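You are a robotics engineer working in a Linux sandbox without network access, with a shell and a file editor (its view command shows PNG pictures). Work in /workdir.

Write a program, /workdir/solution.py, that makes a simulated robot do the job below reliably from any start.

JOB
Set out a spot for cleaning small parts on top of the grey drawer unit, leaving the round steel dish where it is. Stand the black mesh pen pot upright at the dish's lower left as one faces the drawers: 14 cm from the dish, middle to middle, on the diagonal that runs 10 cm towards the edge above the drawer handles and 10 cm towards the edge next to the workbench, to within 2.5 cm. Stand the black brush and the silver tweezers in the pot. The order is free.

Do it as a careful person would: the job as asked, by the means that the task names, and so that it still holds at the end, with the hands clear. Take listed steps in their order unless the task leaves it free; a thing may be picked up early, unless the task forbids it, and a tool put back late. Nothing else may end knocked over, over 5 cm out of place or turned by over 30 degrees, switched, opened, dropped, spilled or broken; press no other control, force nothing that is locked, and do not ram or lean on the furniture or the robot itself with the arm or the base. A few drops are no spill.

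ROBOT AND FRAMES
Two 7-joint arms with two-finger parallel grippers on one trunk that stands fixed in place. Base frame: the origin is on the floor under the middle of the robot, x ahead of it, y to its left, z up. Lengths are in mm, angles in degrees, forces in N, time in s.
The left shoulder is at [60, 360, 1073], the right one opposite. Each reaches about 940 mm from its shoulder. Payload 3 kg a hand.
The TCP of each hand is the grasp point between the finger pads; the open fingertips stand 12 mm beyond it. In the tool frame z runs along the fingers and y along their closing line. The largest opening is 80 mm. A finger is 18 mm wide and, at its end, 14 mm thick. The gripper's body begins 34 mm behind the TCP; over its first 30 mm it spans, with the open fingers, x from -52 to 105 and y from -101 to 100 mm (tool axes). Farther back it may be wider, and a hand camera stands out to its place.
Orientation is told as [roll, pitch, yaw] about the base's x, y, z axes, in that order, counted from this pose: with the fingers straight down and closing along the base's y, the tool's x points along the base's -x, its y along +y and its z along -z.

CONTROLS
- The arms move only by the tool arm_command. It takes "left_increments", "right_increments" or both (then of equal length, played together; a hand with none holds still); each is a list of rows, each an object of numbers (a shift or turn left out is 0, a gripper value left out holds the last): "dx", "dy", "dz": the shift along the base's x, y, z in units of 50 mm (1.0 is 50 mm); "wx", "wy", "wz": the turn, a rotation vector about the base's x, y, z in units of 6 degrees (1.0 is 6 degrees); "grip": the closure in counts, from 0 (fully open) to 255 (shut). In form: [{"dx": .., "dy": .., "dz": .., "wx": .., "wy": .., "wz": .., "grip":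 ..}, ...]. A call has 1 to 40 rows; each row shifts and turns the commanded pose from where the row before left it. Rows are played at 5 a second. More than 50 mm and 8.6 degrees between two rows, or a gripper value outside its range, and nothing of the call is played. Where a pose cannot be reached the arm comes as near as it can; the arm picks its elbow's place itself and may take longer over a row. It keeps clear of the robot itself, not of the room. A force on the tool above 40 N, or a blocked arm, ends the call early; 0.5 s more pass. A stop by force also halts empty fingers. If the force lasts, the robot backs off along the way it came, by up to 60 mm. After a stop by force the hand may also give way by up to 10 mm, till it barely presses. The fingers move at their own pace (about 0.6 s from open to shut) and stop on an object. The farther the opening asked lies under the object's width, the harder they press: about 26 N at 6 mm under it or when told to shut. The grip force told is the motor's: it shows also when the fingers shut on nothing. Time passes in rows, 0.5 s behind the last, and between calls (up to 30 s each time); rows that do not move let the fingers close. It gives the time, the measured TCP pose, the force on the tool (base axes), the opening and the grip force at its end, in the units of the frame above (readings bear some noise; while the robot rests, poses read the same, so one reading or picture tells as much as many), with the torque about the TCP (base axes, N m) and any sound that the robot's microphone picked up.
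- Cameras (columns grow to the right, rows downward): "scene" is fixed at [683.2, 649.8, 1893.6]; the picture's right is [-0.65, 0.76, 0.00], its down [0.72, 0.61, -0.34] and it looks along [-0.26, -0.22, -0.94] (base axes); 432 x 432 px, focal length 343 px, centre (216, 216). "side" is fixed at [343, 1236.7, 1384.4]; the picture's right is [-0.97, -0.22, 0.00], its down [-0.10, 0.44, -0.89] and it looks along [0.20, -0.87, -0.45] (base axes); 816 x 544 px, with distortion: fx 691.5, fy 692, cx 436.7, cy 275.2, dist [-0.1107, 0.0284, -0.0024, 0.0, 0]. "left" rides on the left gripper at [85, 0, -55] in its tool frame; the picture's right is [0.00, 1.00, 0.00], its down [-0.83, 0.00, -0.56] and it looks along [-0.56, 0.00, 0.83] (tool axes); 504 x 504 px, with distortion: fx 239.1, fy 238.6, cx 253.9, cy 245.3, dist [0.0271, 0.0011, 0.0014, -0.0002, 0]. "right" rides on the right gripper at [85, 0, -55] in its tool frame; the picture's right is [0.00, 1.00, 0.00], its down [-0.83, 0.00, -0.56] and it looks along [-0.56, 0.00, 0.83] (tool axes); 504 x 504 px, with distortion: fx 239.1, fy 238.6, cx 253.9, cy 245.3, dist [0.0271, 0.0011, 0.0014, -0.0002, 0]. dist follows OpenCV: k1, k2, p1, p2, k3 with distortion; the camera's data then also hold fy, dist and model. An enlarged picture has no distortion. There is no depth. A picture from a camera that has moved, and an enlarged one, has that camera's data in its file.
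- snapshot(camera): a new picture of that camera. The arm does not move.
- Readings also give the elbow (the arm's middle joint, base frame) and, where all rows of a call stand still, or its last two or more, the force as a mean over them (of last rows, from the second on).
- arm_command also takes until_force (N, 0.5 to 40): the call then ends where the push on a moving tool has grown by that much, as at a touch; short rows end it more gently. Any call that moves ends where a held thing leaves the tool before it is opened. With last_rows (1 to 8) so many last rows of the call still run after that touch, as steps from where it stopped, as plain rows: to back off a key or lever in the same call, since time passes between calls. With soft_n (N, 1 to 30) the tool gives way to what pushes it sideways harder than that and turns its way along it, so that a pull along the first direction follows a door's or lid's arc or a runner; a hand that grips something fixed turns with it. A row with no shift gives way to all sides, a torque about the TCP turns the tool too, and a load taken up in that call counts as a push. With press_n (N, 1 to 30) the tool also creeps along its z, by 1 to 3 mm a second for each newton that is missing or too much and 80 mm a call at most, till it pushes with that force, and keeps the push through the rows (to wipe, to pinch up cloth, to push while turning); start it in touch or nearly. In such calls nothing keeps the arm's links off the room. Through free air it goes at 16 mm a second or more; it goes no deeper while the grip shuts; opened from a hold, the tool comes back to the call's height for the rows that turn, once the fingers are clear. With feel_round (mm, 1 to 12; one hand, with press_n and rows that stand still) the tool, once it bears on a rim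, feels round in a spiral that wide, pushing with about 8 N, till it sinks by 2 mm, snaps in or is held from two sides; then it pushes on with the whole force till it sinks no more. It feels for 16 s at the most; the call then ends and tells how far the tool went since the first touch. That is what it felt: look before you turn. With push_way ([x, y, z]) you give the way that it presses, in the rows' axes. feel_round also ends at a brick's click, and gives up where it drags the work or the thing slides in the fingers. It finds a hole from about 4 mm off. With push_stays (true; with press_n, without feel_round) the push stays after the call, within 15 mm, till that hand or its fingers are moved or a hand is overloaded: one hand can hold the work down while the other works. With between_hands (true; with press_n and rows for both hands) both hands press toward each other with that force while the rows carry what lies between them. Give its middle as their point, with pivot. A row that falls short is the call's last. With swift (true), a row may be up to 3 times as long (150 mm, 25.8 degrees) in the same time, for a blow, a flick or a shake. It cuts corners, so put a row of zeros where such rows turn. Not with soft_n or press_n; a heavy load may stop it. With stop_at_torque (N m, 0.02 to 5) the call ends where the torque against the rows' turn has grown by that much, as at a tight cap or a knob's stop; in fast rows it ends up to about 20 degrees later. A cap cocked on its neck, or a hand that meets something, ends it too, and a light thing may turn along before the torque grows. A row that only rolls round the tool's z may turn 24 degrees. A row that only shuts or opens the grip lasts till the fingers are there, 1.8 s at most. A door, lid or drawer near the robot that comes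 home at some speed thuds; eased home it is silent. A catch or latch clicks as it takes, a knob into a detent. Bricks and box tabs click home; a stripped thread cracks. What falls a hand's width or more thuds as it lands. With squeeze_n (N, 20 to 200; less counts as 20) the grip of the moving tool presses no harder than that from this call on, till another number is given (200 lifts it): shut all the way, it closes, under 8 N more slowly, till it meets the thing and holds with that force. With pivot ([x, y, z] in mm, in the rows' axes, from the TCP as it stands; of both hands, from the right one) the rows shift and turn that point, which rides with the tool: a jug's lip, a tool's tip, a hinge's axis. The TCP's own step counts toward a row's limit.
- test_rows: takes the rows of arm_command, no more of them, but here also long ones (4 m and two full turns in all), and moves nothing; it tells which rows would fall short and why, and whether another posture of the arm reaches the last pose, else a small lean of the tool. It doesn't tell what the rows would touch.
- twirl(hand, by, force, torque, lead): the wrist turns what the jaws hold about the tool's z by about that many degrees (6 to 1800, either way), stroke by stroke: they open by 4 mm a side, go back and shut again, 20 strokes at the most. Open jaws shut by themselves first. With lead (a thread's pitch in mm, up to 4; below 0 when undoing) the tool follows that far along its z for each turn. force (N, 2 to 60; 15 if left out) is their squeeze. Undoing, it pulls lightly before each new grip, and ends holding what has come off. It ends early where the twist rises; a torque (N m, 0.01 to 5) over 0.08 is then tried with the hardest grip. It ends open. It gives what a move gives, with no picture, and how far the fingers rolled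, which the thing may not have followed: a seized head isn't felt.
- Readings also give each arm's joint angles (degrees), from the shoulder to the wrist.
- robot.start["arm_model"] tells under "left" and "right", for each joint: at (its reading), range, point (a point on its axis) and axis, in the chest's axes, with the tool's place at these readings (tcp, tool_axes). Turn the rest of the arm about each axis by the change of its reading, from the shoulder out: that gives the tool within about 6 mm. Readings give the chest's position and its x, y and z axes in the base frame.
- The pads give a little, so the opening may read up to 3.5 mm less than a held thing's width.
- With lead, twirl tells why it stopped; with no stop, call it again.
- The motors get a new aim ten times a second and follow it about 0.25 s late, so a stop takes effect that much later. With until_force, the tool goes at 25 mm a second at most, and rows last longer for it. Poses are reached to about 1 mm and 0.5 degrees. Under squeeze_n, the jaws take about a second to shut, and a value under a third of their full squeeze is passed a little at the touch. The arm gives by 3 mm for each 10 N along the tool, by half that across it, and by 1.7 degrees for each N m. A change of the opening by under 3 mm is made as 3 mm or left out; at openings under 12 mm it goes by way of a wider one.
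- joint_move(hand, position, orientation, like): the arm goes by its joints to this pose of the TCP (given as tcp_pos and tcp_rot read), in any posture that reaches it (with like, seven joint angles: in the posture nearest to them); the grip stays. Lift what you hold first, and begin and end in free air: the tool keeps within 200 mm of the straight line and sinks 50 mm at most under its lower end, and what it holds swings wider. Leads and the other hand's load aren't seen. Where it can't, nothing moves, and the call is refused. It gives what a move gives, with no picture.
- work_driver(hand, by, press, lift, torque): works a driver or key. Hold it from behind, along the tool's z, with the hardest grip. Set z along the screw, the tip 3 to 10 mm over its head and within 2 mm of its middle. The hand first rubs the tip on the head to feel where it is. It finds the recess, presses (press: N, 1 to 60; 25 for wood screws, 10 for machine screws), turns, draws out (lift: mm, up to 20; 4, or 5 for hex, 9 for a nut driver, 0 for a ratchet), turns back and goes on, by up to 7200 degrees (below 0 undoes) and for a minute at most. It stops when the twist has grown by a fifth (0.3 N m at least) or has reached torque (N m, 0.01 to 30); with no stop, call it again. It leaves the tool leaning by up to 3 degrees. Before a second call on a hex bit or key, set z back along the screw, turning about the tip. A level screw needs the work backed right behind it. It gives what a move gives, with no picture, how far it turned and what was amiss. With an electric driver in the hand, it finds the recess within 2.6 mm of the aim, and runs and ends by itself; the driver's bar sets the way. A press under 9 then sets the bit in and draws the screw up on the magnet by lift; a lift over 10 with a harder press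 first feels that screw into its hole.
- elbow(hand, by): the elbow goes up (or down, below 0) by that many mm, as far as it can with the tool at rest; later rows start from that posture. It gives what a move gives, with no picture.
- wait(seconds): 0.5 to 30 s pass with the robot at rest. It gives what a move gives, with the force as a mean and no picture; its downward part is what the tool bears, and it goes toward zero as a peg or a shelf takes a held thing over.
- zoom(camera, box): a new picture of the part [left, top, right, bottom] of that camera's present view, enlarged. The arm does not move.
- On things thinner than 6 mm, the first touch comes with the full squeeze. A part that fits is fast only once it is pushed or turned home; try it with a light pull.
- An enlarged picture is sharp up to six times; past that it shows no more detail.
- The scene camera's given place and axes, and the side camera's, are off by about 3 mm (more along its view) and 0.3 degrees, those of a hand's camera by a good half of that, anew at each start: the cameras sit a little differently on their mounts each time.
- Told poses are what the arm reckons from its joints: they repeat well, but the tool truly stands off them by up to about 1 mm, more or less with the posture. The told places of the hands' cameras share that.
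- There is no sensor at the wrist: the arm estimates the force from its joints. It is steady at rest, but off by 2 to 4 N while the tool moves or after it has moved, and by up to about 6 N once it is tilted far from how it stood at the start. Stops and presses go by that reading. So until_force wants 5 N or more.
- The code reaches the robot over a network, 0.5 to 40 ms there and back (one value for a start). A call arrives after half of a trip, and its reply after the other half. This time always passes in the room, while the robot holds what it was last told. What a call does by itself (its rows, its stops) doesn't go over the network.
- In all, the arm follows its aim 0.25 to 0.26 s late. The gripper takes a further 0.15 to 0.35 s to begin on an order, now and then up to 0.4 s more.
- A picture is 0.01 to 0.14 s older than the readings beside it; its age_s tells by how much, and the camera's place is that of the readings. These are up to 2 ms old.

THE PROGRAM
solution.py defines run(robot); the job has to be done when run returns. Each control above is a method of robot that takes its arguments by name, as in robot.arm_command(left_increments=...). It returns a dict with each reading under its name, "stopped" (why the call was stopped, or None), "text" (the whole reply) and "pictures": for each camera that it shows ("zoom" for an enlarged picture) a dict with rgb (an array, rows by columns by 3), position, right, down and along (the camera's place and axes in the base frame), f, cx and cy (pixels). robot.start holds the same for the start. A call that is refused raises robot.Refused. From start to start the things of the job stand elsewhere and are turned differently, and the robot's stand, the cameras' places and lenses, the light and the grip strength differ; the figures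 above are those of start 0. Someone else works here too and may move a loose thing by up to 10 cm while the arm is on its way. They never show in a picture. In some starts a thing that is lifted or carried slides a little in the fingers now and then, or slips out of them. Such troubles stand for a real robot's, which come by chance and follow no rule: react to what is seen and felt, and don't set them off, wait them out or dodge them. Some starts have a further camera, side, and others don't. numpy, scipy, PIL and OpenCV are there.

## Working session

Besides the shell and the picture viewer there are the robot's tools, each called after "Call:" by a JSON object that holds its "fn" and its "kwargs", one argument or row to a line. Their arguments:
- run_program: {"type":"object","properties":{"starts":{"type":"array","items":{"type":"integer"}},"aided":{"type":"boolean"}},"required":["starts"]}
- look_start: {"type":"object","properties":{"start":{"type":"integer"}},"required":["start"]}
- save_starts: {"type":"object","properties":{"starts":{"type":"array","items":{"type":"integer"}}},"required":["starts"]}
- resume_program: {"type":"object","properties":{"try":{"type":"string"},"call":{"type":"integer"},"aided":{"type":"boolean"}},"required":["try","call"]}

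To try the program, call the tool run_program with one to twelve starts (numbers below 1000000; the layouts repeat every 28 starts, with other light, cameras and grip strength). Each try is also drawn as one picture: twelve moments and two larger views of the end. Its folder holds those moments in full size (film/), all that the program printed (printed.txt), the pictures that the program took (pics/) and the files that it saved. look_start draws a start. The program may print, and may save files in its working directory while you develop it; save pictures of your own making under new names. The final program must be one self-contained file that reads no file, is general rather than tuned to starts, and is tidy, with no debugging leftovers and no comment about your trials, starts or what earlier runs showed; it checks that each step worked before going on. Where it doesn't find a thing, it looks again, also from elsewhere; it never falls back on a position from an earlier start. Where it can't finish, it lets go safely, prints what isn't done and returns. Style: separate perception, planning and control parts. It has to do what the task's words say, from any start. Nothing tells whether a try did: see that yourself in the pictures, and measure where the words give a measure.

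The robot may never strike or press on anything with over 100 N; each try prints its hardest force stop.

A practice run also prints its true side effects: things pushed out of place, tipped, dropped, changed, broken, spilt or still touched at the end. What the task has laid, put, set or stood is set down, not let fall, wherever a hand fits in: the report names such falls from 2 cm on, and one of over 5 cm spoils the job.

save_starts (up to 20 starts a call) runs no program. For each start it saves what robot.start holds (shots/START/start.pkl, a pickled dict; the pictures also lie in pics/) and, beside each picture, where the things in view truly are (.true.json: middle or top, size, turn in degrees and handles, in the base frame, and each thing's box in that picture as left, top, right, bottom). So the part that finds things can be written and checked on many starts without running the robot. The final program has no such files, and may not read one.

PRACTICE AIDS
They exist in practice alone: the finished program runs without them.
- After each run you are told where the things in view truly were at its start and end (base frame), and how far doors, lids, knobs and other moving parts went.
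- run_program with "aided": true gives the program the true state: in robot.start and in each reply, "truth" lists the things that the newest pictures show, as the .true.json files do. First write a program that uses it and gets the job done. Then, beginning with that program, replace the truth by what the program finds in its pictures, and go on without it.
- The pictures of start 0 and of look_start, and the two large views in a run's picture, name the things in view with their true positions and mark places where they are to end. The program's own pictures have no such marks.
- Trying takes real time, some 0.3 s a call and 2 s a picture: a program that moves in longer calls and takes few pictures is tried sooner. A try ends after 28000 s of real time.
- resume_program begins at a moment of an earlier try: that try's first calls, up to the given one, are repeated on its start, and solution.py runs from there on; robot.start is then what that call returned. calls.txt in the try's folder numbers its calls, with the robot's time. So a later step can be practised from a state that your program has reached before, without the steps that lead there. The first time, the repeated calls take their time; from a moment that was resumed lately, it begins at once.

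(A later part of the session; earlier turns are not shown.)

```bash
cd /workdir && cat src/1_see.py
```

```text
# ------------------------------------------------------------------------------------------
# Perception. Scores run from 0 (nothing there) to about 1 (a perfect match).
# ------------------------------------------------------------------------------------------

STICK_Z = TOP_Z + 4.0
ENOUGH = 0.5                # the score from which a thing counts as found
CLOSE = 30.0                # the reach of a search round a known place
AROUND = direction(np.arange(0.0, 360, 10))


@dataclass
class Find:
    """A thing's place as one picture shows it, and how well the picture matches."""
    place: object
    score: float


class View:
    """One picture as the logarithm of its brightness; NaN stands for what is not seen."""

    def __init__(self, picture, offset=0.0):
        self.position = np.array(picture["position"], float) + offset
        self.axes = np.array([picture[axis] for axis in ("right", "down", "along")], float)
        self.focal = np.array([picture["f"], picture.get("fy", picture["f"])])
        self.middle = np.array([picture["cx"], picture["cy"]]) - 0.5
        self.lens = picture.get("dist", np.zeros(5))
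        self.light = np.log(np.asarray(picture["rgb"], np.float32).mean(axis=2) + 8)

    def project(self, points):
        x, y, depth = np.moveaxis((points - self.position) @ self.axes.T, -1, 0)
        depth = np.where(np.hypot(x, y) < 2.5 * depth, depth, np.nan)
        x, y = x / depth, y / depth
        k1, k2, p1, p2, k3 = self.lens
        r2 = x * x + y * y
        radial = 1 + r2 * (k1 + r2 * (k2 + r2 * k3))
        bent = [x * radial + 2 * p1 * x * y + p2 * (r2 + 2 * x * x),
                y * radial + p1 * (r2 + 2 * y * y) + 2 * p2 * x * y]
        return np.stack(bent, axis=-1) * self.focal + self.middle

    def without(self, outlines):
        """The picture less what lies in or behind the hulls of these sets of points."""
        mask = np.zeros(self.light.shape, np.uint8)
        for outline in outlines:
            pixels = self.project(outline)
            pixels = pixels[np.isfinite(pixels[:, 0])]
            if len(pixels) > 2:
                cv2.fillConvexPoly(mask, cv2.convexHull(np.round(pixels).astype(np.int32)), 1)
        view = copy(self)
        view.light = np.where(cv2.dilate(mask, disc(5)) > 0, np.nan, self.light)
        return view

    def sample(self, points):
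        pixels = np.nan_to_num(self.project(points), nan=-9.0)
        return ndimage.map_coordinates(self.light, [pixels[..., 1], pixels[..., 0]],
                                       order=1, cval=np.nan)


class Layer:
    """A feature image and the points of a pattern (x along its heading) where it is high or low."""

    def __init__(self, feature, high, low, weight=1.0):
        self.soft, self.sharp = (cv2.GaussianBlur(feature.astype(np.float32), (0, 0), blur)
                                 for blur in (1.0, 0.5))
        self.points = np.vstack([high, low])
        self.weights = weight * np.repeat([1 / len(high), -1 / len(low)], [len(high), len(low)])

    def turned(self, heading):
        return self.points @ direction(np.array([heading, heading + 90]))[:, :2]

    def response(self, heading, step):
        indices = np.round(self.turned(heading) / step).astype(int)
        half = np.abs(indices).max(axis=0)
        kernel = np.zeros(2 * half + 1, np.float32)
        np.add.at(kernel, tuple((indices + half).T), self.weights)
        return cv2.filter2D(self.soft, -1, kernel, borderType=cv2.BORDER_REPLICATE)


class Patch:
    """A square grid on a level plane, to which pictures are rectified."""

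    def __init__(self, centre, half, step, z):
        self.step, self.z = step, z
        self.origin = np.asarray(centre, float)[:2] - half
        self.size = int(2 * half / step) + 1
        self.cells = self.grid(np.arange(self.size))

    def grid(self, indices):
        return self.origin + self.step * np.stack(np.meshgrid(indices, indices, indexing="ij"), -1)

    def rectify(self, view):
        fine = view.sample(at_height(self.grid(np.arange(2 * self.size) / 2 - 0.25), self.z))
        return fine.reshape(self.size, 2, self.size, 2).mean(axis=(1, 3))

    def read(self, image, points):
        indices = np.moveaxis((points - self.origin) / self.step, -1, 0)
        return ndimage.map_coordinates(image, indices, order=1, mode="nearest")

    def match(self, layers, headings, allowed, tries=6):
        """The place [x, y, heading] where the layers' pattern fits best."""
        peaks = []
        for heading in headings:
            response = sum(layer.response(heading, self.step) for layer in layers)
            response = np.where(allowed(heading), response, -1)
            best = np.unravel_index(response.argmax(), response.shape)
            peaks.append((response[best], *self.cells[best], heading))

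        def misfit(place):
            return -sum(self.read(layer.sharp, place[:2] + layer.turned(place[2])) @ layer.weights
                        for layer in layers)

        spread = np.vstack([np.zeros(3), np.diag([2 * self.step, 2 * self.step, 1.5])])
        fits = [optimize.minimize(misfit, peak[1:], method="Nelder-Mead",
                                  options={"initial_simplex": peak[1:] + spread, "xatol": 0.1})
                for peak in np.array(sorted(peaks, reverse=True)[:tries])]
        best = min(fits, key=lambda fit: fit.fun)
        return Find(best.x, -best.fun)


def filled(image, value):
    return np.where(np.isnan(image), value, image).astype(np.float32)


def mirrored(xs, ys):
    xs, ys = np.broadcast_arrays(xs, ys)
    return np.vstack([np.column_stack([xs, side * ys]) for side in (-1, 1)])


def disc(diameter):
    return cv2.getStructuringElement(cv2.MORPH_ELLIPSE, (diameter, diameter))


# -- the unit's top and the bench ----------------------------------------------------------

def top_outline(margin):
    """Points along the three edges of the top that stand out against the floor."""
    depth, width = TOP_HALF
    across = np.arange(5.0, width - 10, 10)
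    return np.vstack([mirrored(np.arange(10 - depth, depth - 5, 10), width + margin),
                      mirrored(depth + margin, across)])


def find_top(views):
    """The top is brighter than what lies beyond its front and sides; its back meets the wall."""
    patch = Patch((550.0, 0.0), 950.0, 5.0, TOP_Z)
    total, count = np.zeros((2, patch.size, patch.size), np.float32)
    for view in views:
        light = patch.rectify(view)
        seen = np.isfinite(light).astype(np.float32)
        near = [cv2.GaussianBlur(image, (0, 0), 3.0) for image in (filled(light, 0), seen)]
        total += np.clip(filled(light - near[0] / np.maximum(near[1], 1e-3), 0) / 0.12, -0.5, 0.5)
        count += seen
    edges = Layer(total / np.maximum(count, 1), top_outline(-7.0), top_outline(7.0))
    best = patch.match([edges], np.arange(0.0, 360, 2),
                       lambda heading: patch.cells @ direction(heading)[:2] < TOP_HALF[0] / 2)
    return Find(Top(best.place[:2], best.place[2]), best.score)


def map_gear(view, top):
    """The distance from equipment on the bench: wherever no bare bench is seen, cables apart."""
    patch = Patch((0.0, 0.0), 900.0, 6.0, TOP_Z)
    light = view.sample(at_height(top.base(patch.cells), TOP_Z))
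    front, left = np.moveaxis(patch.cells, -1, 0)
    level = np.nanmedian(light[(np.abs(patch.cells) < TOP_HALF).all(axis=-1)])
    taken = (left > TOP_HALF[1] + 55) & (front < TOP_HALF[0] + 200) & ~(light > level - 0.35)
    taken = ndimage.binary_opening(taken, disc(7))
    distances = patch.step * (ndimage.distance_transform_edt(~taken)
                              - ndimage.distance_transform_edt(taken))
    return lambda local: patch.read(distances, local)


# -- the round things ----------------------------------------------------------------------

def ring_contrast(view, centres, bright, dark, full):
    """For each centre and bearing: how much brighter one circle (radius, z) is than another."""
    light = [view.sample(at_height(centres, 0)[:, None] + radius * AROUND + np.multiply.outer(z, UP))
             for radius, z in (bright, dark)]
    return np.clip((light[0] - light[1]) / full, -0.6, 1)


def pot_contrast(view, centres, blur):
    """The pot's foot and rim, each darker than what is seen just outside it."""
    facing = (view.position[:2] - centres) @ AROUND[:, :2].T > POT.radius
    foot_z, rim_z = np.where(facing, TOP_Z + 1, POT_BAND_Z), POT.rim_z - 2
    return np.hstack([
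        ring_contrast(view, centres, (POT.radius + blur, foot_z), (POT.radius - blur, foot_z), 0.45),
        ring_contrast(view, centres, (POT.radius + blur + 1, rim_z), (POT.radius - 1.5, rim_z), 0.45)])


def dish_contrast(view, centres, blur):
    """The dish's wall, darker than its floor and than the top beside its rim."""
    return np.hstack([
        ring_contrast(view, centres, (DISH_FLOOR_RADIUS - blur, TOP_Z + 2),
                      (DISH_FLOOR_RADIUS + blur, TOP_Z + 4), 0.3),
        ring_contrast(view, centres, (DISH.radius + blur, DISH.rim_z),
                      (DISH.radius - blur, DISH.rim_z), 0.3)])


def find_round(view, contrast, top, near, reach, least_seen=0.7):
    """The middle of a round thing, searched from coarse to fine."""
    for step, blur in ((5.0, 4.0), (1.0, 2.5)):
        centres = Patch(near, reach, step, TOP_Z).cells.reshape(-1, 2)
        values = contrast(view, centres, blur)
        seen = np.maximum(np.isfinite(values).sum(axis=1), least_seen * values.shape[1])
        scores = np.where(top.inset(centres) > 0, np.nansum(values, axis=1) / seen, 0)
        best = scores >= scores.max() - 0.02 * (step == 1)
        near, reach = centres[best].mean(axis=0), 7.0
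    return Find(near, scores.max())


# -- the sticks ----------------------------------------------------------------------------

def tweezers_layers(light, seen, on_top):
    """Two blades that part from the joint, often bright, with a shadow between them."""
    xs, beyond = np.arange(-59.0, 56, 2), np.arange(63.0, 73, 2)
    gap = np.interp(xs, [-63, 9, 60], [0.5, 4.4, 4.0])
    ridges = np.clip(cv2.morphologyEx(light, cv2.MORPH_TOPHAT, disc(5)) / 0.1, 0, 1)
    shadow = np.clip(cv2.morphologyEx(light, cv2.MORPH_BLACKHAT, disc(17)) / 0.3, 0, 1)
    between = np.vstack([mirrored(xs, 0.0), mirrored(xs, np.maximum(gap - 2.5, 0))])
    ends = [mirrored(-beyond - 4, y) for y in (0.5, 1.5)] + [mirrored(beyond - 4, y) for y in (0.5, 4)]
    return [Layer(np.where(seen, ridges, 0.2), mirrored(xs, gap),
                  np.vstack([mirrored(xs, gap + 3), mirrored(xs[gap > 3], 0.5)]), 0.6),
            Layer(np.where(on_top, shadow, 0.3), between,
                  np.vstack([mirrored(xs, gap + 6), *ends]), 0.6)]


def brush_layers(light, on_top):
    """A dark bar."""
    xs, beyond = np.arange(-61.0, 62, 2), np.array([-70.0, -67, -64.5, 64.5, 67, 70])
    dark = np.clip(cv2.morphologyEx(light, cv2.MORPH_BLACKHAT, disc(27)) / 0.6, 0, 1)
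    around = [mirrored(xs, y) for y in (8, 11)] + [mirrored(beyond, y) for y in (1, 2.5, 4)]
    return [Layer(np.where(on_top, dark, 0.5), np.vstack([mirrored(xs, y) for y in (1.5, 4)]),
                  np.vstack(around))]


def find_stick(view, kind, top, near, reach):
    """The tweezers or the brush, lying with its middle within reach of a point."""
    patch = Patch(near, reach + 80, 1.0, STICK_Z)
    light, inset = patch.rectify(view), top.inset(patch.cells)
    seen = np.isfinite(light)
    allowed = (inset > 0) & (np.abs(patch.cells - near).max(axis=-1) <= reach)
    if not (seen & allowed).any():
        return Find(None, 0.0)
    nearest = ndimage.distance_transform_edt(~seen, return_distances=False, return_indices=True)
    light, on_top = light[tuple(nearest)].astype(np.float32), seen & (inset > 0)
    if kind is TWEEZERS:
        best = patch.match(tweezers_layers(light, seen, on_top), np.arange(0.0, 360, 4),
                           lambda _: allowed)
        return Find(Stick.lying(kind, best.place[:2], best.place[2]), best.score)
    best = patch.match(brush_layers(light, on_top), np.arange(0.0, 180, 6), lambda _: allowed)
    return Find(oriented_brush(view, top, best.place[:2], best.place[2]), best.score)


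def oriented_brush(view, top, centre, heading):
    """The brush with its tufted end as the head, placed by the end of its flat handle."""
    along, across = np.arange(-90.0, 90.1, 0.5), np.arange(-12.0, 12.1, 0.5)
    points = at_height(centre, STICK_Z) + along[:, None, None] * direction(heading) \
        + across[:, None] * direction(heading + 90)
    light = view.sample(points)
    soft = ndimage.gaussian_filter(light, 1.2)
    rough = np.minimum(np.abs(np.roll(soft, 2, 0) - np.roll(soft, -3, 0)), 0.2)
    rough = rough[:, np.abs(across) < 7].mean(axis=1) + 0.004
    tufts = np.nan_to_num(np.log(rough / np.median(rough[np.abs(along) < 20]) / 1.6))
    if (tufts * np.sign(along))[(np.abs(along) > 30) & (np.abs(along) < 57)].sum() > 0:
        heading, light, points = heading + 180, light[::-1], points[::-1]
    handle = light[:, np.abs(across) < 3].mean(axis=1)
    rise = np.nan_to_num(np.roll(handle, -3) - np.roll(handle, 3))
    rise[(along < 45) | (along > 88) | (top.inset(points[:, 0]) < 5)] = 0
    shift = along[rise.argmax()] - BRUSH.length / 2 if rise.max() > 0.35 else 0.0
    return Stick.lying(BRUSH, centre + shift * direction(heading)[:2], heading)


def mouth_picture(view, pot):
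    """What is seen through the pot's mouth, against the brightness of the top around it."""
    patch = Patch(pot, 60.0, 1.0, POT.rim_z)
    light, radius = patch.rectify(view), distance(patch.cells, pot)
    light = ndimage.gaussian_filter(light, 1.3)
    return np.where(radius < POT_WALL_RADIUS - 4, light - np.nanmedian(light[radius > 50]), np.nan)


def changed_area(before, after):
    """The area of the pot's mouth that has turned clearly brighter or darker."""
    return sum(int((sign * after - ndimage.maximum_filter(filled(sign * before, 9), 4) > 0.1).sum())
               for sign in (1, -1))


def find_thing(view, thing, world, near, reach):
    """The place of a thing whose middle lies within reach of a point, or None."""
    if thing in KINDS:
        found = find_stick(view.without(world.outlines(thing)), thing, world.top, near, reach)
    else:
        contrast = pot_contrast if thing is POT else dish_contrast
        found = find_round(view, contrast, world.top, near, reach)
    return found.place if found.score > ENOUGH else None


class Eyes:
    """Takes the pictures, and keeps what is known of the things up to date."""

    def __init__(self, body):
        self.body = body
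        self.scene = View(body.robot.start["pictures"]["scene"])
        self.offset = np.zeros(3)           # the scene camera's error, as a hand camera shows it
        self.aligned = False
        self.mouth = None

    def view(self, picture, offset=0.0):
        arms = self.body.arms().values()
        return View(picture, offset).without([part for arm in arms for part in arm.outlines()])

    def snapshot(self, camera):
        return self.view(self.body.snapshot(camera), self.offset * (camera == "scene"))

    def zoom(self, centre, reach):
        """The scene camera's enlarged view of things whose middle is within reach of a point."""
        ring = np.vstack([at_height(centre, z) + (reach + out) * AROUND
                          for z, out in ((TOP_Z, 75), (POT.rim_z, 45))])
        pixels, limits = self.scene.project(ring - self.offset), self.scene.light.shape[::-1]
        size = int(min(np.ptp(pixels, axis=0).max(), *limits))
        corner = np.clip((pixels.min(axis=0) + pixels.max(axis=0) - size) / 2, 0,
                         np.subtract(limits, size)).astype(int)
        return self.view(self.body.zoom("scene", [*corner, *(corner + size)]), self.offset)

    def find_room(self, views):
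        """The top and the bench's equipment in these views, the first from above; or None."""
        found = find_top(views)
        return World(found.place, map_gear(views[0], found.place)) if found.score > 0.4 else None

    def survey(self, world, things):
        """Finds the things with the scene camera, and tells which it could not."""
        zoom = cache(lambda x, y, reach: self.zoom((x, y), reach))
        known = {thing: world.places.pop(thing) for thing in things if thing in world.places}
        tiles = [(world.top.base(spot), 135.0) for spot in product((200, 0, -200), (0, 175, -175))]
        for thing in things:
            areas = [(middle_of(known[thing]), CLOSE)] if thing in known else []
            for centre, reach in areas + (tiles if thing in KINDS else [(world.top.centre, 400.0)]):
                place = find_thing(zoom(*centre, reach), thing, world, centre, reach)
                if place is not None and distance(middle_of(place), centre) > CLOSE / 2:
                    centre, reach = middle_of(place), CLOSE
                    place = find_thing(zoom(*centre, reach), thing, world, centre, reach)
                if place is not None:
                    world.places[thing] = place
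                    if thing is POT:
                        self.mouth = mouth_picture(zoom(*centre, reach), place)
                    break
        return [thing for thing in things if thing not in world.places]

    def search(self, side, world, things, spot):
        """Finds the things round a spot with a hand camera, and tells which it could not."""
        view = self.snapshot(side)
        for thing in things:
            place = find_thing(view, thing, world, spot, 190.0)
            if place is not None:
                world.places[thing] = place
        return [thing for thing in things if thing not in world.places]

    def refine(self, side, world, thing):
        """Measures a thing from close by, and tells whether it is still where it was."""
        view, known = self.snapshot(side), world.places[thing]
        points = known.points(20) if thing in KINDS else at_height(known, TOP_Z) + thing.radius * AROUND
        if np.isfinite(view.without(world.outlines(thing)).sample(points)).mean() < 0.85:
            return True
        place = find_thing(view, thing, world, middle_of(known), 25.0)
        if place is None:
            return False
        shift = middle_of(place) - middle_of(known)
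        turn = abs(wrap(place.heading - known.heading)) if thing in KINDS else 0.0
        stayed = np.linalg.norm(shift) < 16 and turn < 8
        if stayed and not self.aligned:
            self.aligned, self.offset = True, at_height(shift, 0)
            world.places = {other: there + shift for other, there in world.places.items()}
        world.places[thing] = place
        return stayed

    def rim_below(self, side, world):
        """The pot's middle, from as much of its rim as a hand over its mouth can see; or None."""
        found = find_round(self.snapshot(side), pot_contrast, world.top, world.pot, 10.0, 0.15)
        return found.place if found.score > ENOUGH else None

    def glance(self, world, thing):
        """Measures a thing anew with the scene camera, if the arms leave it in sight."""
        near = middle_of(world.places[thing])
        place = find_thing(self.zoom(near, 110.0), thing, world, near, 110.0)
        if place is not None:
            world.places[thing] = place
```

```bash
cd /workdir && cat src/2_plan.py
```

```text
# ------------------------------------------------------------------------------------------
# Planning. Costs under 1 are comfortable, and an infinite cost rules a path out.
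# ------------------------------------------------------------------------------------------

PARK = {"left": make_pose([330, 380, 1180], 0), "right": make_pose([330, -380, 1180], 0)}
TRAVEL_Z, CARRY_Z = TOP_Z + 210.0, TOP_Z + 60.0
HOVER = 75.0                # height over a grip from which the hand camera first checks it
STICK_OPENINGS = (36.0, 24.0)
RIM_OPENING = 30.0
RIM_GRIP_Z = POT.rim_z - 13.0
TIP_GAP = 1.0               # between the fingertips and the top when gripping a lying thing
DOUBTFUL = 20.0             # the cost of a path that the arm's model cannot follow
NO_LOAD = np.zeros((0, 4))


@dataclass
class Plan:
    """A way to a first pose of work (route), the poses of the work, and the posture after it."""
    side: str
    route: np.ndarray
    work: np.ndarray
    joints: np.ndarray
    cost: float
    choice: object = None


@dataclass(frozen=True)
class Pinch:
    """A grip on a lying stick, this far from its head."""
    along: float
    pitch: float
    flipped: bool = False
    opening: float = STICK_OPENINGS[0]

    def pose(self, stick):
        pose = make_pose(stick.head + self.along * stick.axis,
                         stick.heading + (0 if self.flipped else 180), self.pitch)
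        tips = to_base(pose, np.array([[-9.0, 0, 12], [9.0, 0, 12]]))
        return shifted(pose, UP * (TOP_Z + TIP_GAP - tips[:, 2].min()))


@dataclass(frozen=True)
class RimGrip:
    """A grip on the pot's wall from above, at this bearing from its middle."""
    around: float
    flipped: bool
    opening: float = RIM_OPENING

    def pose(self, pot):
        position = at_height(pot, RIM_GRIP_Z) + POT_WALL_RADIUS * direction(self.around)
        return make_pose(position, self.around + (90 if self.flipped else -90))


def shortfall(value, wanted, needed):
    """A cost that is 0 from the wanted value up, 1 at the needed one and infinite below."""
    return np.where(value < needed, np.inf, np.clip((wanted - value) / (wanted - needed), 0, 1) ** 2)


def subdivide(paths, shift, turn):
    """The poses along straight legs between waypoints, no more than a shift and a turn apart."""
    legs = []
    for start, end in zip(np.moveaxis(paths[..., :-1, :], -2, 0),
                          np.moveaxis(paths[..., 1:, :], -2, 0)):
        span = end - start
        count = max(np.linalg.norm(span[..., :3], axis=-1).max() / shift,
                    np.linalg.norm(span[..., 3:], axis=-1).max() / turn, 1)
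        shares = np.linspace(0, 1, int(np.ceil(count)) + 1)[1:, None]
        legs.append(start[..., None, :] + shares * span[..., None, :])
    return np.concatenate(legs, axis=-2)


def column_distance(beside, above):
    """Distance from an upright solid, given how far points lie beside it and above it."""
    return np.where((beside > 0) & (above > 0), np.hypot(beside, above), np.maximum(beside, above))


def room_distance(world, points):
    """Distance of points from the wall behind the unit and the equipment on the bench."""
    local = world.top.local(points)
    gear = column_distance(world.gear(local), points[..., 2] - BENCH_GEAR_Z)
    return np.minimum(local[..., 0] + TOP_HALF[0] + WALL_GAP, gear)


def things_distance(world, points, ignore=()):
    """Distance of points from the things on the top."""
    z = points[..., 2]
    gaps = [np.full(z.shape, 1e3)]
    if world.dish is not None:
        gaps.append(column_distance(distance(points, world.dish) - DISH.radius, z - DISH.rim_z))
    if world.pot is not None and POT not in ignore:
        wall = np.abs(distance(points, world.pot) - POT_WALL_RADIUS) - 2.0
        gaps.append(column_distance(wall, z - POT.rim_z))
        gaps += [segment_distance(points, stick.head, stick.foot) - stick.kind.width / 2
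                 for stick in world.standing if stick.kind not in ignore]
    for stick in world.lying:
        if stick.kind not in ignore:
            beside = segment_distance(points[..., :2], stick.head[:2], stick.foot[:2])
            gaps.append(column_distance(beside - stick.kind.width / 2,
                                        z - TOP_Z - stick.kind.height))
    return np.min(gaps, axis=0)


def stick_load(pose, stick):
    """Balls in the tool frame that cover a stick gripped at this pose, from head to foot."""
    points = to_tool(pose, stick.points())
    return np.column_stack([points, np.full(len(points), stick.kind.width / 2)])


def pot_load(pose, pot):
    """Balls in the tool frame that cover the foot of the pot gripped at this pose."""
    ring = at_height(pot, TOP_Z + 4) + (POT.radius - 4) * direction(np.arange(0.0, 360, 30))
    return np.column_stack([to_tool(pose, ring), np.full(len(ring), 4.0)])


def holding_pose(point, place, yaw, pitch):
    """The pose of this orientation that brings a point of the tool frame to a place."""
    pose = make_pose(place, yaw, pitch)
    return shifted(pose, -tool_axes(pose) @ point)


def settled(kind, pose, load, pot):
    """How a stick let go at this pose comes to lean on the pot's rim, relative to the pot."""
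    head, foot = to_base(pose, load[[0, -1], :3]) - at_height(pot, 0)
    rest = at_height(direction(bearing(head - foot / 2)) * (POT_WALL_RADIUS - 4), POT.rim_z)
    return Stick(kind, foot + kind.length * (rest - foot) / np.linalg.norm(rest - foot), foot)


class Planner:
    """Chooses among candidate poses the ones that an arm reaches with the most room to spare.

    Some variety in the costs makes it choose differently after a step has failed repeatedly.
    """

    def __init__(self, world, arms, variety=0.0):
        self.world, self.arms, self.variety = world, arms, variety
        self.random = np.random.default_rng(int(100 * variety))

    def supposing(self, places):
        """A planner for the case that things stand at these places."""
        return Planner(replace(self.world, places={**self.world.places, **places}), self.arms)

    def after(self, plan):
        """A planner for the moment at which this plan has been carried out."""
        arm = replace(self.arms[plan.side], pose=plan.work[-1], joints=plan.joints)
        return Planner(self.world, {**self.arms, plan.side: arm})

    # -- rating ------------------------------------------------------------------------

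    def hand_cost(self, poses, opening, load=NO_LOAD, ignore=()):
        """How closely the hand and its load pass the room and the things, for each path."""
        balls = np.vstack([HAND_BALLS, finger_balls(opening), load])
        points = to_base(poses, balls[:, :3])
        room = (room_distance(self.world, points) - balls[:, 3]).min(axis=(-1, -2))
        things = (things_distance(self.world, points, ignore) - balls[:, 3]).min(axis=(-1, -2))
        floor = (points[..., 2] - balls[:, 3])[..., :len(HAND_BALLS)].min(axis=(-1, -2)) - TOP_Z
        return 2 * shortfall(room, 55, 8) + 2 * shortfall(things, 14, 2) + shortfall(floor, 12, 4)

    def arm_cost(self, side, poses, ignore=()):
        """How near the arm comes to its limits, the room and the other arm; and its last posture."""
        arm = self.arms[side]
        other = next(state for name, state in self.arms.items() if name != side).balls()
        other = other[other[:, 3] > 20]
        joints, axes = np.tile(arm.joints, (len(poses), 1)), tool_axes(poses)
        postures, misses, links = [], [], []
        for i in range(poses.shape[1]):
            joints, miss, centres = arm.chain.follow(joints, poses[:, i, :3], axes[:, i])
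            postures.append(joints)
            misses.append(miss)
            links.append(centres[:, :MOVING_LINKS])
        postures, links = np.stack(postures, 1), np.stack(links, 1)
        low, high = arm.chain.limits.T
        slack = np.minimum(postures - low, high - postures).min(axis=(1, 2))
        reach = shortfall(slack, 20, 3) + 2 * shortfall(postures[..., 3].min(axis=1), 70, 36)
        reach = np.where(np.max(misses, axis=0) > 3, DOUBTFUL, np.minimum(reach, DOUBTFUL))
        radii = LINK_RADII[:MOVING_LINKS]
        room = np.minimum.reduce([room_distance(self.world, links), links[..., 2] - TOP_Z,
                                  things_distance(self.world, links, ignore)])
        room = (room - radii).min(axis=(1, 2))
        moving = np.concatenate([links, to_base(poses, np.array([[0, 0, -80.0]]))], axis=2)
        apart = np.linalg.norm(moving[..., None, :] - other[:, :3], axis=-1) - other[:, 3]
        apart = (apart.min(axis=3) - np.append(radii, 110)).min(axis=(1, 2))
        travel = np.abs(np.diff(postures, axis=1)).sum(axis=(1, 2))
        return reach + travel / 1000 + 2 * shortfall(room, 60, 15) + shortfall(apart, 100, 0), joints

    def route_cost(self, route, opening, load, ignore):
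        """The hand's cost on a route, and how badly a load would fall along it."""
        poses = subdivide(route, 20, 8)
        away = np.linalg.norm(poses[:, :3] - route[0, :3], axis=1) > 25
        poses = np.vstack([poses[away], route[-1]])
        cost = self.hand_cost(poses, opening, load, ignore)
        if len(load):
            points = to_base(poses, load[:, :3])
            middle, height = points.mean(axis=1), points[..., 2].min(axis=1) - TOP_Z
            spread = 40 + np.clip(height, 0, None) / 3
            edge = np.clip(1 - self.world.top.inset(middle) / spread, 0, 3)
            dish = np.clip(1 - (distance(middle, self.world.dish) - DISH.radius) / spread, 0, 1.5)
            cost += shortfall(height.min(), 20, 2) + (edge + dish / 2 + height / 400).sum() / 8
        return cost

    def routes(self, side, targets, loaded):
        """Ways from the present pose to each target, turning either way round, and their targets."""
        start, shoulder = self.arms[side].pose, self.arms[side].chain.shoulder
        hub = shoulder + 480 * direction(bearing(self.world.top.centre - shoulder[:2]))
        found = []
        for index, target in enumerate(targets):
            change = wrap(target[3] - start[3])
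            for turn in [change] + [change - 360 * np.sign(change)] * int(abs(change) > 30):
                end = np.array([*target[:3], start[3] + turn, *target[4:]])
                ways = []
                for height in (TRAVEL_Z, CARRY_Z)[:1 + loaded]:
                    rise, over = (shifted(p, UP * max(height - p[2], 0)) for p in (start, end))
                    ways.append([start, rise, (2 * rise + over) / 3, (rise + 2 * over) / 3, over, end])
                    if height == TRAVEL_Z:
                        via = at_height(hub, (rise[2] + over[2]) / 2)
                        ways.append([start, rise, [*via, *start[3:]], [*via, *end[3:]], over, end])
                    else:
                        stops = (end[:3] - 90 * direction(end[3]), (start[:3] + end[:3]) / 2,
                                 (start[:3] + at_height(self.world.top.centre, 0)) / 2)
                        ways += [[start, rise, [*stop[:2], rise[2], end[3], *start[4:]],
                                  [*stop[:2], *over[2:]], over, end] for stop in stops]
                if distance(start, end) < 120 and abs(turn) < 45:
                    ways.append(np.linspace(start, end, 6))
                found += [(index, np.array(way)) for way in ways]
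        return np.array([i for i, _ in found]), np.array([way for _, way in found])

    def choose(self, sides, works, costs, opening, load=NO_LOAD, ignore=(), limit=DOUBTFUL,
               choices=None, batch=32):
        """Plans for the candidate works (each some poses in a row), the best first."""
        works = np.array(works, float)
        if len(works) == 0:
            return []
        dense = subdivide(np.concatenate([works[:, :1], works], axis=1), 20, 10)
        costs = costs + self.hand_cost(dense, opening, load, ignore)
        costs += self.variety * self.random.random(len(costs))
        ranked = [i for i in np.argsort(costs, kind="stable") if np.isfinite(costs[i])]
        plans = []
        for first in range(0, len(ranked), batch):
            chosen = np.array(ranked[first:first + batch])
            for side in sides:
                which, routes = self.routes(side, works[chosen, 0], len(load) > 0)
                which = chosen[which]
                tails = works[which].copy()
                tails[..., 3] += routes[:, -1:, 3] - tails[:, :1, 3]
                paths = subdivide(np.concatenate([routes, tails], axis=1), 70, 18)
                total, joints = self.arm_cost(side, paths, ignore)
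                total += costs[which]
                for i in np.argsort(total)[:24 + 12 * len(load)]:
                    if total[i] < limit:
                        cost = total[i] + self.route_cost(routes[i], opening, load, ignore)
                        plans.append(Plan(side, routes[i, 1:], tails[i], joints[i], cost,
                                          choices and choices[which[i]]))
            plans = sorted((plan for plan in plans if plan.cost < limit), key=lambda p: p.cost)
            if plans and plans[0].cost < costs[chosen[-1]] + (2.5 if len(load) else 0.8):
                break
        return plans

    def picks(self, thing, grips, costs, sequel):
        """Plans for grips on a thing, rated together with the best of what has to follow."""
        place, rated = self.world.places[thing], []
        for opening in {grip.opening for grip in grips}:
            some = [i for i, grip in enumerate(grips) if grip.opening == opening]
            poses = np.array([grips[i].pose(place) for i in some])
            works = np.stack([shifted(poses, UP * HOVER), poses], axis=1)
            rated += [plan for side in SIDES for plan in self.choose(
                [side], works, np.array(costs)[some], opening, ignore={thing} - {POT},
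                choices=[grips[i] for i in some])]
        rated.sort(key=lambda plan: plan.cost)
        plans, tried = [], Counter()
        for plan in rated:
            if tried[plan.side, plan.choice] or tried[plan.side] >= 2 + 3 * (not plans):
                continue
            if plans and plan.cost > rated[0].cost + 1.5:
                break
            tried.update([plan.side, (plan.side, plan.choice)])
            following = sequel(self.after(plan), plan.side, plan.work[-1]) if sequel else [plan]
            if following:
                plans.append((plan.cost + following[0].cost / 2, plan))
        return [plan for _, plan in sorted(plans, key=lambda pair: pair[0])]

    # -- moves -------------------------------------------------------------------------

    def park(self, side):
        spots = [[shifted(PARK[side], [dx, 0, 0])] for dx in (0, 50)]
        return self.choose([side], spots, np.array([0, 0.5]), self.arms[side].opening, limit=np.inf)

    def look(self, spot, height=300.0):
        """Poses that give a hand camera a view of this spot from nearly above."""
        works, costs = [], []
        for yaw, pitch, back in product(np.arange(-180.0, 180, 30), (25.0, 10.0, -10.0), (0, 15)):
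            slant = np.radians(25.0 - pitch + back)
            eye = at_height(spot, TOP_Z + height) + direction(yaw) * height * np.tan(slant)
            works.append([holding_pose(HAND_CAMERA, eye, yaw + 180, pitch)])
            costs.append(2 * slant)
        return self.choose(SIDES, works, np.array(costs), STICK_OPENINGS[0])

    # -- the pot -----------------------------------------------------------------------

    def pot_pick(self, target):
        """Grips on the pot's rim from which the same arm can also set it down at the target."""
        def carry(planner, side, pose):
            return planner.pot_carry(side, pot_load(pose, self.world.pot), target)

        grips = [RimGrip(*option) for option in product(np.arange(0.0, 360, 20), (False, True))]
        return self.picks(POT, grips, np.zeros(len(grips)), carry)

    def pot_carry(self, side, load, target):
        """Low ways for the held pot to the target, round or else over what lies between."""
        start, middle = self.arms[side].pose, load[:, :3].mean(axis=0)
        here, there = at_height(to_base(start, middle[None])[0], TOP_Z + 4), at_height(target, TOP_Z + 4)
        across = direction(bearing(there - here) + 90)
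        paths, costs = [], []
        for turn, lift, aside in product(np.arange(-150.0, 151, 30), (12.0, 28.0, 42.0),
                                         (0, -60, 60, -120, 120, -180, 180)):
            via = (here + there) / 2 + aside * across
            if aside and self.world.top.inset(via) < POT.radius + 10:
                continue
            spots = [(here + UP * lift, 0), (via + UP * lift, turn / 2),
                     (there + UP * lift, turn), (there, turn)]
            paths.append([start] + [holding_pose(middle, spot, start[3] + by, 0) for spot, by in spots])
            costs.append(abs(turn) / 300 + abs(aside) / 300 + (lift - 12) / 15)
        paths = np.array(paths)
        total, joints = self.arm_cost(side, subdivide(paths, 60, 15), (POT,))
        total += costs + self.hand_cost(subdivide(paths[:, 1:], 15, 8), 0.0, load, (POT,))
        return [Plan(side, paths[i, 1:4], paths[i, 3:], joints[i], total[i])
                for i in np.argsort(total)[:6] if total[i] < DOUBTFUL]

    def spare_spot(self):
        """A free spot near the pot where it is out of the way."""
        world = self.world
        spots = world.top.base(list(product(np.arange(-100.0, 221, 20), np.arange(-180.0, 181, 20))))
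        room = np.min([distance(spots[:, None], stick.points()).min(axis=1) for stick in world.lying]
                      + [distance(spots, world.dish) + 60], axis=0)
        return spots[np.argmax(np.minimum(room, 200) - distance(spots, world.pot) / 10)]

    # -- the sticks --------------------------------------------------------------------

    def head_pick(self, kind):
        """Slanted grips on a stick's head, from which the same hand can stand it in the pot."""
        def insert(planner, side, pose):
            return planner.insertions(side, kind, stick_load(pose, self.world.places[kind]))

        grips = [Pinch(kind.grip_at, pitch) for pitch in (35.0, 40.0, 30.0, 25.0)]
        return self.picks(kind, grips, [abs(grip.pitch - 35) / 20 for grip in grips], insert)

    def any_pick(self, kind, with_sequel=True):
        """Any grips on a stick that are good enough to lay it somewhere handier."""
        def lay(planner, side, pose):
            return planner.lay_down(side, kind, pose, stick_load(pose, self.world.places[kind]))

        grips = [Pinch(*option) for option in product(
            np.linspace(14, kind.length - 14, 5), (0.0, -15.0, 15.0, 30.0, 42.0), (False, True),
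            STICK_OPENINGS)]
        costs = [abs(grip.along - kind.length / 2) / 150 + abs(grip.pitch) / 100
                 + (STICK_OPENINGS[0] - grip.opening) / 15 for grip in grips]
        return self.picks(kind, grips, costs, lay if with_sequel else None)

    def in_the_way(self, stick):
        """Whether the pot cannot be set at its goal, or would keep the hands from this stick."""
        gap = distance(stick.points(), self.world.goal).min() - POT.radius
        if gap > 120:
            return False
        plans = self.supposing({POT: self.world.goal}).any_pick(stick.kind, with_sequel=False)
        return gap < 20 or not plans or plans[0].cost > 2.5

    def lay_down(self, side, kind, grip, load):
        """Free spots where the held stick can be laid so that its head is easy to take."""
        world, middle = self.world, load[:, :3].mean(axis=0)
        rest_z = to_base(grip, middle[None])[0, 2]
        heading = bearing(tool_axes(grip) @ (load[-1, :3] - load[0, :3]))
        sticks = [Stick.lying(kind, world.top.base([front, left]), aim) for front, left, aim in product(
            np.arange(-150.0, 201, 50), np.arange(-150.0, 151, 50), np.arange(0.0, 360, 30))]
        sticks = [s for s in sticks if distance(s.points(), world.goal).min() > POT.radius + 45]
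        regrips = np.array([Pinch(kind.grip_at, 35.0).pose(stick) for stick in sticks])[:, None]
        wrists = to_base(regrips[:, 0], np.array([[0, 0, -200.0]]))[:, 0]
        stretch = np.min([np.abs(distance(wrists, arm.chain.shoulder) - 480)
                          for arm in self.arms.values()], axis=0)
        costs = stretch / 150 + 3 * self.supposing({POT: world.goal}).hand_cost(
            regrips, STICK_OPENINGS[0], ignore=(kind,))
        handy = np.flatnonzero(costs < 2)
        ends = np.array([holding_pose(middle, at_height(sticks[i].centre, rest_z),
                                      grip[3] + sticks[i].heading - heading, grip[5])
                         for i in handy]).reshape(-1, 6)
        works = np.stack([shifted(ends, UP * 40), ends], axis=1)
        return self.choose([side], works, costs[handy] + distance(ends, grip) / 600,
                           STICK_OPENINGS[0], load, (kind,))

    def insertions(self, side, kind, load):
        """Ways to slide the held stick into the pot until its foot is on the pot's floor."""
        world, foot = self.world, load[-1, :3]
        axis = (foot - load[0, :3]) / np.linalg.norm(foot - load[0, :3])
        upright = -np.degrees(np.arctan2(axis[0], axis[2]))
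        works, costs = [], []
        for yaw, lean, aside in product(np.arange(-180.0, 180, 15), (18.0, 10.0, 26.0),
                                        (0.0, -14.0, 14.0) if world.potted else (0.0,)):
            spot = at_height(world.pot, POT_FLOOR_Z + 3) + aside * direction(yaw + 90) \
                - direction(yaw) * 48 * np.tan(np.radians(lean))
            end = holding_pose(foot, spot, yaw, upright + lean)
            along = tool_axes(end) @ axis
            entry = shifted(end, along * (POT.rim_z + 40 - POT_FLOOR_Z) / along[2])
            shaft = to_base(end, np.linspace(load[0, :3], foot, 16))
            gap = min([segment_distance(shaft, s.head, s.foot).min() for s in world.standing] + [30])
            works.append([entry, end])
            costs.append(abs(lean - 18) / 30 + max(20 - gap, 0) / 5)
        return self.choose([side], works, np.array(costs), kind.width + 10, load, KINDS)
```

```bash
cd /workdir && cat src/3_control.py; echo ------; cat src/dev.py
```

```text
# ------------------------------------------------------------------------------------------
# Control
# ------------------------------------------------------------------------------------------

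FAST, CARRY, SLOW, FEEL = (45.0, 8.0), (25.0, 6.0), (12.0, 3.0), (2.0, 1.0)    # mm, degrees a row
MAX_ROWS = 40
TOUCH_FORCE = 7.0
EMPTY = 1.2                 # shut fingers that read a smaller opening hold nothing
PLACED = 11.0               # the pot is set down again when it is farther than this from its goal
MAX_STEPS = 24


class Setback(Exception):
    """A step did not work; the job goes on from a new look at the things."""


class Body:
    """The robot's arms and cameras, with their latest readings."""

    def __init__(self, robot):
        self.robot = robot
        self.reading = start = robot.start
        self.chains = {side: Chain(start["arm_model"][side], start["chest position"],
                                   start["chest axes"]) for side in SIDES}
        self.trail = []                     # the poses passed since the last grip

    def pose(self, side):
        turn = Rotation.from_euler("xyz", self.reading[side + "_tcp_rot"], degrees=True)
        return np.array([*self.reading[side + "_tcp_pos"], *turn.as_euler("ZXY", degrees=True)])

    def opening(self, side):
        return float(self.reading[side + "_opening"])

    def arms(self):
        return {side: ArmState(self.chains[side], self.pose(side),
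                               np.array(self.reading[side + "_joint angles"], float),
                               self.opening(side)) for side in SIDES}

    def path(self, side, waypoints, pace):
        """The poses from the present one through the waypoints, a row apart."""
        start, waypoints = self.pose(side), np.array(waypoints, float)
        waypoints[:, 3] -= 360 * np.round((waypoints[0, 3] - start[3]) / 360)
        corners = np.vstack([start, waypoints])
        distinct = np.abs(np.diff(corners, axis=0)).max(axis=1) > 0.05
        distinct[-1] = True
        return np.vstack([start, subdivide(corners[np.append(True, distinct)], *pace)])

    @staticmethod
    def rows(poses):
        axes = tool_axes(poses)
        turns = Rotation.from_matrix(axes[1:] @ np.swapaxes(axes[:-1], 1, 2)).as_rotvec(degrees=True)
        steps = np.hstack([np.diff(poses[:, :3], axis=0) / 50, turns / 6])
        return [dict(zip(("dx", "dy", "dz", "wx", "wy", "wz"), map(float, step))) for step in steps]

    def reaches(self, side, waypoints):
        rows = self.rows(self.path(side, waypoints, (110.0, 25.0)))
        try:
            return "every row is in reach" in self.robot.test_rows(**{side + "_increments": rows})["text"]
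        except self.robot.Refused:
            return False

    def play(self, side, rows, **options):
        """Plays rows and tells why they were stopped, if they were."""
        for first in range(0, len(rows), MAX_ROWS):
            self.reading = self.robot.arm_command(
                **{side + "_increments": rows[first:first + MAX_ROWS]}, **options)
            if self.reading["stopped"]:
                return self.reading["stopped"]
        return None

    def travel(self, side, waypoints, pace, opening=None, **options):
        """Goes through the waypoints, and tells why it was stopped and how far short it is."""
        poses = self.path(side, waypoints, pace)
        rows = self.rows(poses)
        if opening is not None:
            rows[0]["grip"] = grip_counts(opening)
        stopped = self.play(side, rows, **options)
        offsets = poses - self.pose(side)
        offsets[:, 3] = wrap(offsets[:, 3])
        self.trail += list(poses[1:np.linalg.norm(offsets, axis=1).argmin() + 1])
        return stopped, float(np.linalg.norm(offsets[-1, :3]))

    def move(self, side, waypoints, pace=FAST, opening=None):
        """Moves through free air; it is a setback if the hand does not arrive."""
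        stopped, short = self.travel(side, waypoints, pace, opening)
        if stopped or short > 8:
            raise Setback(f"the {side} hand did not arrive ({stopped or 'it fell short'})")

    def rise(self, side, by, pace=CARRY):
        self.move(side, [shifted(self.pose(side), UP * by)], pace)

    def feel(self, side, target, pace=FEEL):
        """Moves gently to the target or to a touch, and tells how far short it stopped."""
        return self.travel(side, [target], pace, until_force=TOUCH_FORCE)[1]

    def grip(self, side, opening):
        self.play(side, [{"grip": grip_counts(opening)}])
        self.trail = [self.pose(side)]

    def retrace(self, side):
        """Goes back along the way that the hand has come since its last grip."""
        way = np.array(self.trail[::-1])
        way[:, 3] = np.unwrap(way[:, 3], period=360)
        end = way[-1]
        way[:, 2] = np.maximum(way[:, 2], end[2] + 10)
        self.move(side, way, CARRY)
        self.feel(side, end)

    def snapshot(self, camera):
        return self.robot.snapshot(camera=camera)["pictures"][camera]

    def zoom(self, camera, box):
        return self.robot.zoom(camera=camera, box=[int(edge) for edge in box])["pictures"]["zoom"]


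def grip_counts(opening):
    return int(round(255 * (1 - np.clip(opening / FULL_OPENING, 0, 1))))


class Job:
    """Does whatever step is still missing, looking anew before each one."""

    def __init__(self, robot):
        self.body = Body(robot)
        self.eyes = Eyes(self.body)
        self.world = None
        self.holding = None                 # the side that has a thing in its fingers
        self.handled = None                 # the stick that last left the top, and how it may stand
        self.lost = set()
        self.failures = 0                   # steps in a row that did not work
        self.shifts = Counter()             # how often each thing was moved only to make room

    @property
    def planner(self):
        return Planner(self.world, self.body.arms(), 0.5 * max(self.failures - 1, 0))

    # -- the course of the job ---------------------------------------------------------

    def run(self):
        if self.find_room():
            for remaining in range(MAX_STEPS, -1, -1):
                try:
                    self.survey()
                    step = self.next_step()
                    if step is None or not remaining:
                        break
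                    step()
                    self.failures = 0
                except (Setback, self.body.robot.Refused) as setback:
                    print("Setback:", setback)
                    self.failures += 1
                    self.let_go()
        for item in self.undone():
            print("Not done:", item)

    def next_step(self):
        world, planner = self.world, self.planner
        if world.pot is None or world.dish is None:
            return None
        if distance(world.pot, world.goal) > PLACED:
            for stick in world.lying:
                if self.shifts[stick.kind] < 3 and planner.in_the_way(stick):
                    plan = self.usable(planner.any_pick(stick.kind))
                    if plan:
                        return partial(self.lay_handier, stick.kind, plan)
            return partial(self.move_pot, world.goal)
        for stick in world.lying:
            plan = self.usable(planner.head_pick(stick.kind), 2.5 + 2 * self.shifts[stick.kind])
            if plan:
                return partial(self.stand_in_pot, stick.kind, plan)
        for stick in world.lying:
            plan = self.usable(planner.any_pick(stick.kind))
            if plan:
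                return partial(self.lay_handier, stick.kind, plan)
        if self.shifts[POT] < 2 and any(planner.in_the_way(stick) for stick in world.lying):
            self.shifts[POT] += 1
            return partial(self.move_pot, planner.spare_spot())
        return None

    def undone(self):
        world = self.world
        if world is None:
            return ["the drawer unit was not found, so nothing was touched"]
        items = [f"the {thing.name} was not found" for thing in (DISH, POT) if thing not in world.places]
        if not items and distance(world.pot, world.goal) > GOAL_TOLERANCE:
            items.append(f"the pot is {distance(world.pot, world.goal):.0f} mm from its place")
        return items + [f"the {kind.name} could not be stood in the pot"
                        for kind in KINDS if kind not in world.potted]

    def usable(self, plans, limit=np.inf):
        """The best of the plans that the robot itself finds in reach."""
        for plan in plans[:10]:
            if plan.cost < limit and self.body.reaches(plan.side, np.vstack([plan.route, plan.work])):
                return plan
        return None

    def need(self, plans, purpose):
        plan = self.usable(plans)
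        if plan is None:
            raise Setback(f"there is no clear way to {purpose}")
        return plan

    # -- looking -----------------------------------------------------------------------

    def find_room(self):
        """Finds the top, first as the arms stand and then with the arms drawn back."""
        eyes, pictures = self.eyes, self.body.robot.start["pictures"]
        views = [eyes.view(pictures[camera]) for camera in ("scene", *SIDES)]
        self.world = eyes.find_room(views)
        if self.world is None:
            for side in SIDES:
                self.body.travel(side, [shifted(self.body.pose(side), [-80, 0, 60])], CARRY)
        else:
            self.park()
        views = [eyes.snapshot(camera) for camera in ("scene", *SIDES)] + views
        self.world = eyes.find_room(views) or self.world
        return self.world is not None

    def park(self):
        """Draws both arms back from the top, as far as there is a way."""
        body = self.body
        for side, attempt in product(SIDES, range(3)):
            if np.abs(body.pose(side) - PARK[side]).max() > 60:
                plan = self.usable(self.planner.park(side))
                if plan:
                    body.travel(side, plan.route, FAST)
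                else:
                    body.travel(side, [shifted(body.pose(side), UP * 70)], CARRY)

    def survey(self):
        """Finds everything anew: from above, and what is not seen there with a hand camera."""
        eyes, world = self.eyes, self.world
        self.park()
        before, eyes.mouth = eyes.mouth, None
        missing = eyes.survey(world, (DISH, POT))
        filled_up = before is not None and eyes.mouth is not None \
            and changed_area(before, eyes.mouth) > 80
        if self.handled and filled_up:
            world.potted[self.handled.kind] = self.handled
        sticks = [kind for kind in (BRUSH, TWEEZERS) if kind not in {*world.potted, *self.lost}]
        missing += eyes.survey(world, sticks)
        self.handled = None
        for spot in product((150, -130), (-130, 130)):
            plan = missing and self.usable(self.planner.look(world.top.base(spot)))
            if plan:
                self.body.move(plan.side, plan.route)
                missing = eyes.search(plan.side, world, missing, world.top.base(spot))
                self.park()
        self.lost.update(missing)

    # -- gripping and letting go -------------------------------------------------------

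    def pick(self, thing, plan):
        """Closes in on a thing while the hand camera corrects the grip, and takes hold."""
        body, world, side, grip = self.body, self.world, plan.side, plan.choice
        body.move(side, plan.route, opening=grip.opening)
        for height in (35.0 if thing is POT else 22.0, 0.0, None):
            if not self.eyes.refine(side, world, thing):
                raise Setback(f"the {thing.name} is no longer where it was")
            if height is None:
                break
            pose = grip.pose(world.places[thing])
            if np.isinf(self.planner.hand_cost(pose[None], grip.opening, ignore={thing} - {POT})):
                raise Setback(f"there is no room for the fingers at the {thing.name}")
            if height:
                body.move(side, [shifted(pose, UP * height)], CARRY)
            elif body.feel(side, pose) > 2.5:
                raise Setback(f"the fingers met something over the {thing.name}")
            taken = world.places[thing]
        body.grip(side, 0)
        self.holding = side
        self.check_hold(thing)
        return (pot_load if thing is POT else stick_load)(body.pose(side), taken)

    def check_hold(self, thing):
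        if self.body.opening(self.holding) < EMPTY:
            raise Setback(f"the {thing.name} is not in the fingers")

    def release(self, opening, rise):
        side, self.holding = self.holding, None
        self.body.grip(side, opening)
        self.body.travel(side, [shifted(self.body.pose(side), rise)], CARRY)

    def let_go(self):
        """After a setback, puts what is still held back where it was taken, and opens the hand."""
        if self.holding is None:
            return
        try:
            if self.body.opening(self.holding) > EMPTY:
                self.body.retrace(self.holding)
        except (Setback, self.body.robot.Refused) as setback:
            print("Setback:", setback)
        self.release(STICK_OPENINGS[1], UP * 50)

    # -- the steps ---------------------------------------------------------------------

    def move_pot(self, target):
        body, world = self.body, self.world
        plan = self.need(self.planner.pot_pick(target), "the pot's rim")
        side, from_dish = plan.side, target - world.dish
        load = self.pick(POT, plan)
        self.eyes.glance(world, DISH)
        plan = self.need(self.planner.pot_carry(side, load, world.dish + from_dish), "carry the pot")
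        turn = Rotation.from_euler("z", plan.work[-1, 3] - body.pose(side)[3], degrees=True)
        body.move(side, plan.route[:1], SLOW)
        body.move(side, plan.route[1:], CARRY)
        self.check_hold(POT)
        if body.feel(side, shifted(plan.work[-1], -2 * UP)) > 14:
            raise Setback("the pot met something over its place")
        world.places[POT] = world.dish + from_dish
        world.potted = {kind: Stick(kind, turn.apply(stick.head), turn.apply(stick.foot))
                        for kind, stick in world.potted.items()}
        self.release(RIM_OPENING - 6, UP * 70)

    def stand_in_pot(self, kind, plan):
        body, world, side = self.body, self.world, plan.side
        load = self.pick(kind, plan)
        plan = self.need(self.planner.insertions(side, kind, load), "the pot's mouth")
        entry, end = plan.work
        self.handled = settled(kind, end, load, world.pot)
        body.rise(side, 25, SLOW)
        body.move(side, plan.route, CARRY)
        body.move(side, [entry + 0.22 * (end - entry)], SLOW)
        self.check_hold(kind)
        pot = self.eyes.rim_below(side, world)
        if pot is None:
            raise Setback("the pot is no longer where it was")
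        end, world.places[POT] = shifted(end, at_height(pot - world.pot, 0)), pot
        body.move(side, [end + 0.76 * (entry - plan.work[1])], SLOW)
        if body.feel(side, end, (5.0, 1.0)) > 14 and body.feel(side, end) > 14:
            raise Setback(f"the {kind.name} met something in the pot")
        self.check_hold(kind)
        del world.places[kind]
        self.release(kind.width + 10, UP * 20 - 50 * tool_axes(end)[:, 2])

    def lay_handier(self, kind, plan):
        body, side = self.body, plan.side
        load = self.pick(kind, plan)
        plan = self.need(self.planner.lay_down(side, kind, body.pose(side), load),
                         f"lay the {kind.name} down")
        body.rise(side, 25, SLOW)
        body.move(side, np.vstack([plan.route, shifted(plan.work[-1], UP * 12)]), CARRY)
        self.check_hold(kind)
        if body.feel(side, plan.work[-1]) > 10:
            raise Setback(f"the {kind.name} met something over its place")
        self.shifts[kind] += 1
        self.world.places[kind] = Stick(kind, *to_base(plan.work[-1], load[[0, -1], :3]))
        self.release(STICK_OPENINGS[1], UP * 60)


def run(robot):
    Job(robot).run()
------
_LOG=open('log.txt','w')
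_print=print
def print(*a):
    _print(*a,file=_LOG,flush=True)
    if str(a[0])[:1] not in ' s': _print(*a)
import pickle as _pk, time as _tm
_RECS=[]
def REC(body,cam,r):
    pic=list(r['pictures'].values())[0]
    _RECS.append(dict(cam=cam,zoom='zoom' in r['pictures'],pic=pic,truth=r.get('truth'),reading={k:v for k,v in body.reading.items() if k not in('pictures','text','truth','arm_model')}))
_play=Body.play
def _p(self,side,rows,**o):
    s=_play(self,side,rows,**o); r=self.reading
    print(f" t={r['time']:.1f} {side[0]} n={len(rows)} {'UF' if o else ''} pose={np.round(self.pose(side),1).tolist()} q={np.round(r[side+'_joint angles']).astype(int).tolist()} F={r[side+'_ft_force']} open={r[side+'_opening']}", ('STOP '+s.split(';')[0].replace('the force on the tool changed by as much as was asked','TOUCH')) if s else '', [l for l in r['text'].split('\n') if 'sound' in l or 'short' in l] or '')
    return s
Body.play=_p
_us=Job.usable
def _u(self,plans,limit=np.inf):
    p=_us(self,plans,limit); print(' plans',len(plans),[(q.side[0],round(float(q.cost),2)) for q in plans[:4]],'->',None if p is None else [i for i,q in enumerate(plans) if q is p],'cpu',round(_tm.process_time(),1)); return p
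Job.usable=_u
_run=run
def run(robot):
    try: _run(robot)
    finally:
        for r in _RECS:
            r['pic']=dict(r['pic']); r['pic']['rgb']=cv2.imencode('.png',r['pic']['rgb'])[1]
        _pk.dump(dict(start={k:v for k,v in robot.start.items() if k!='pictures'},recs=_RECS),open('recs.pkl','wb'))
```

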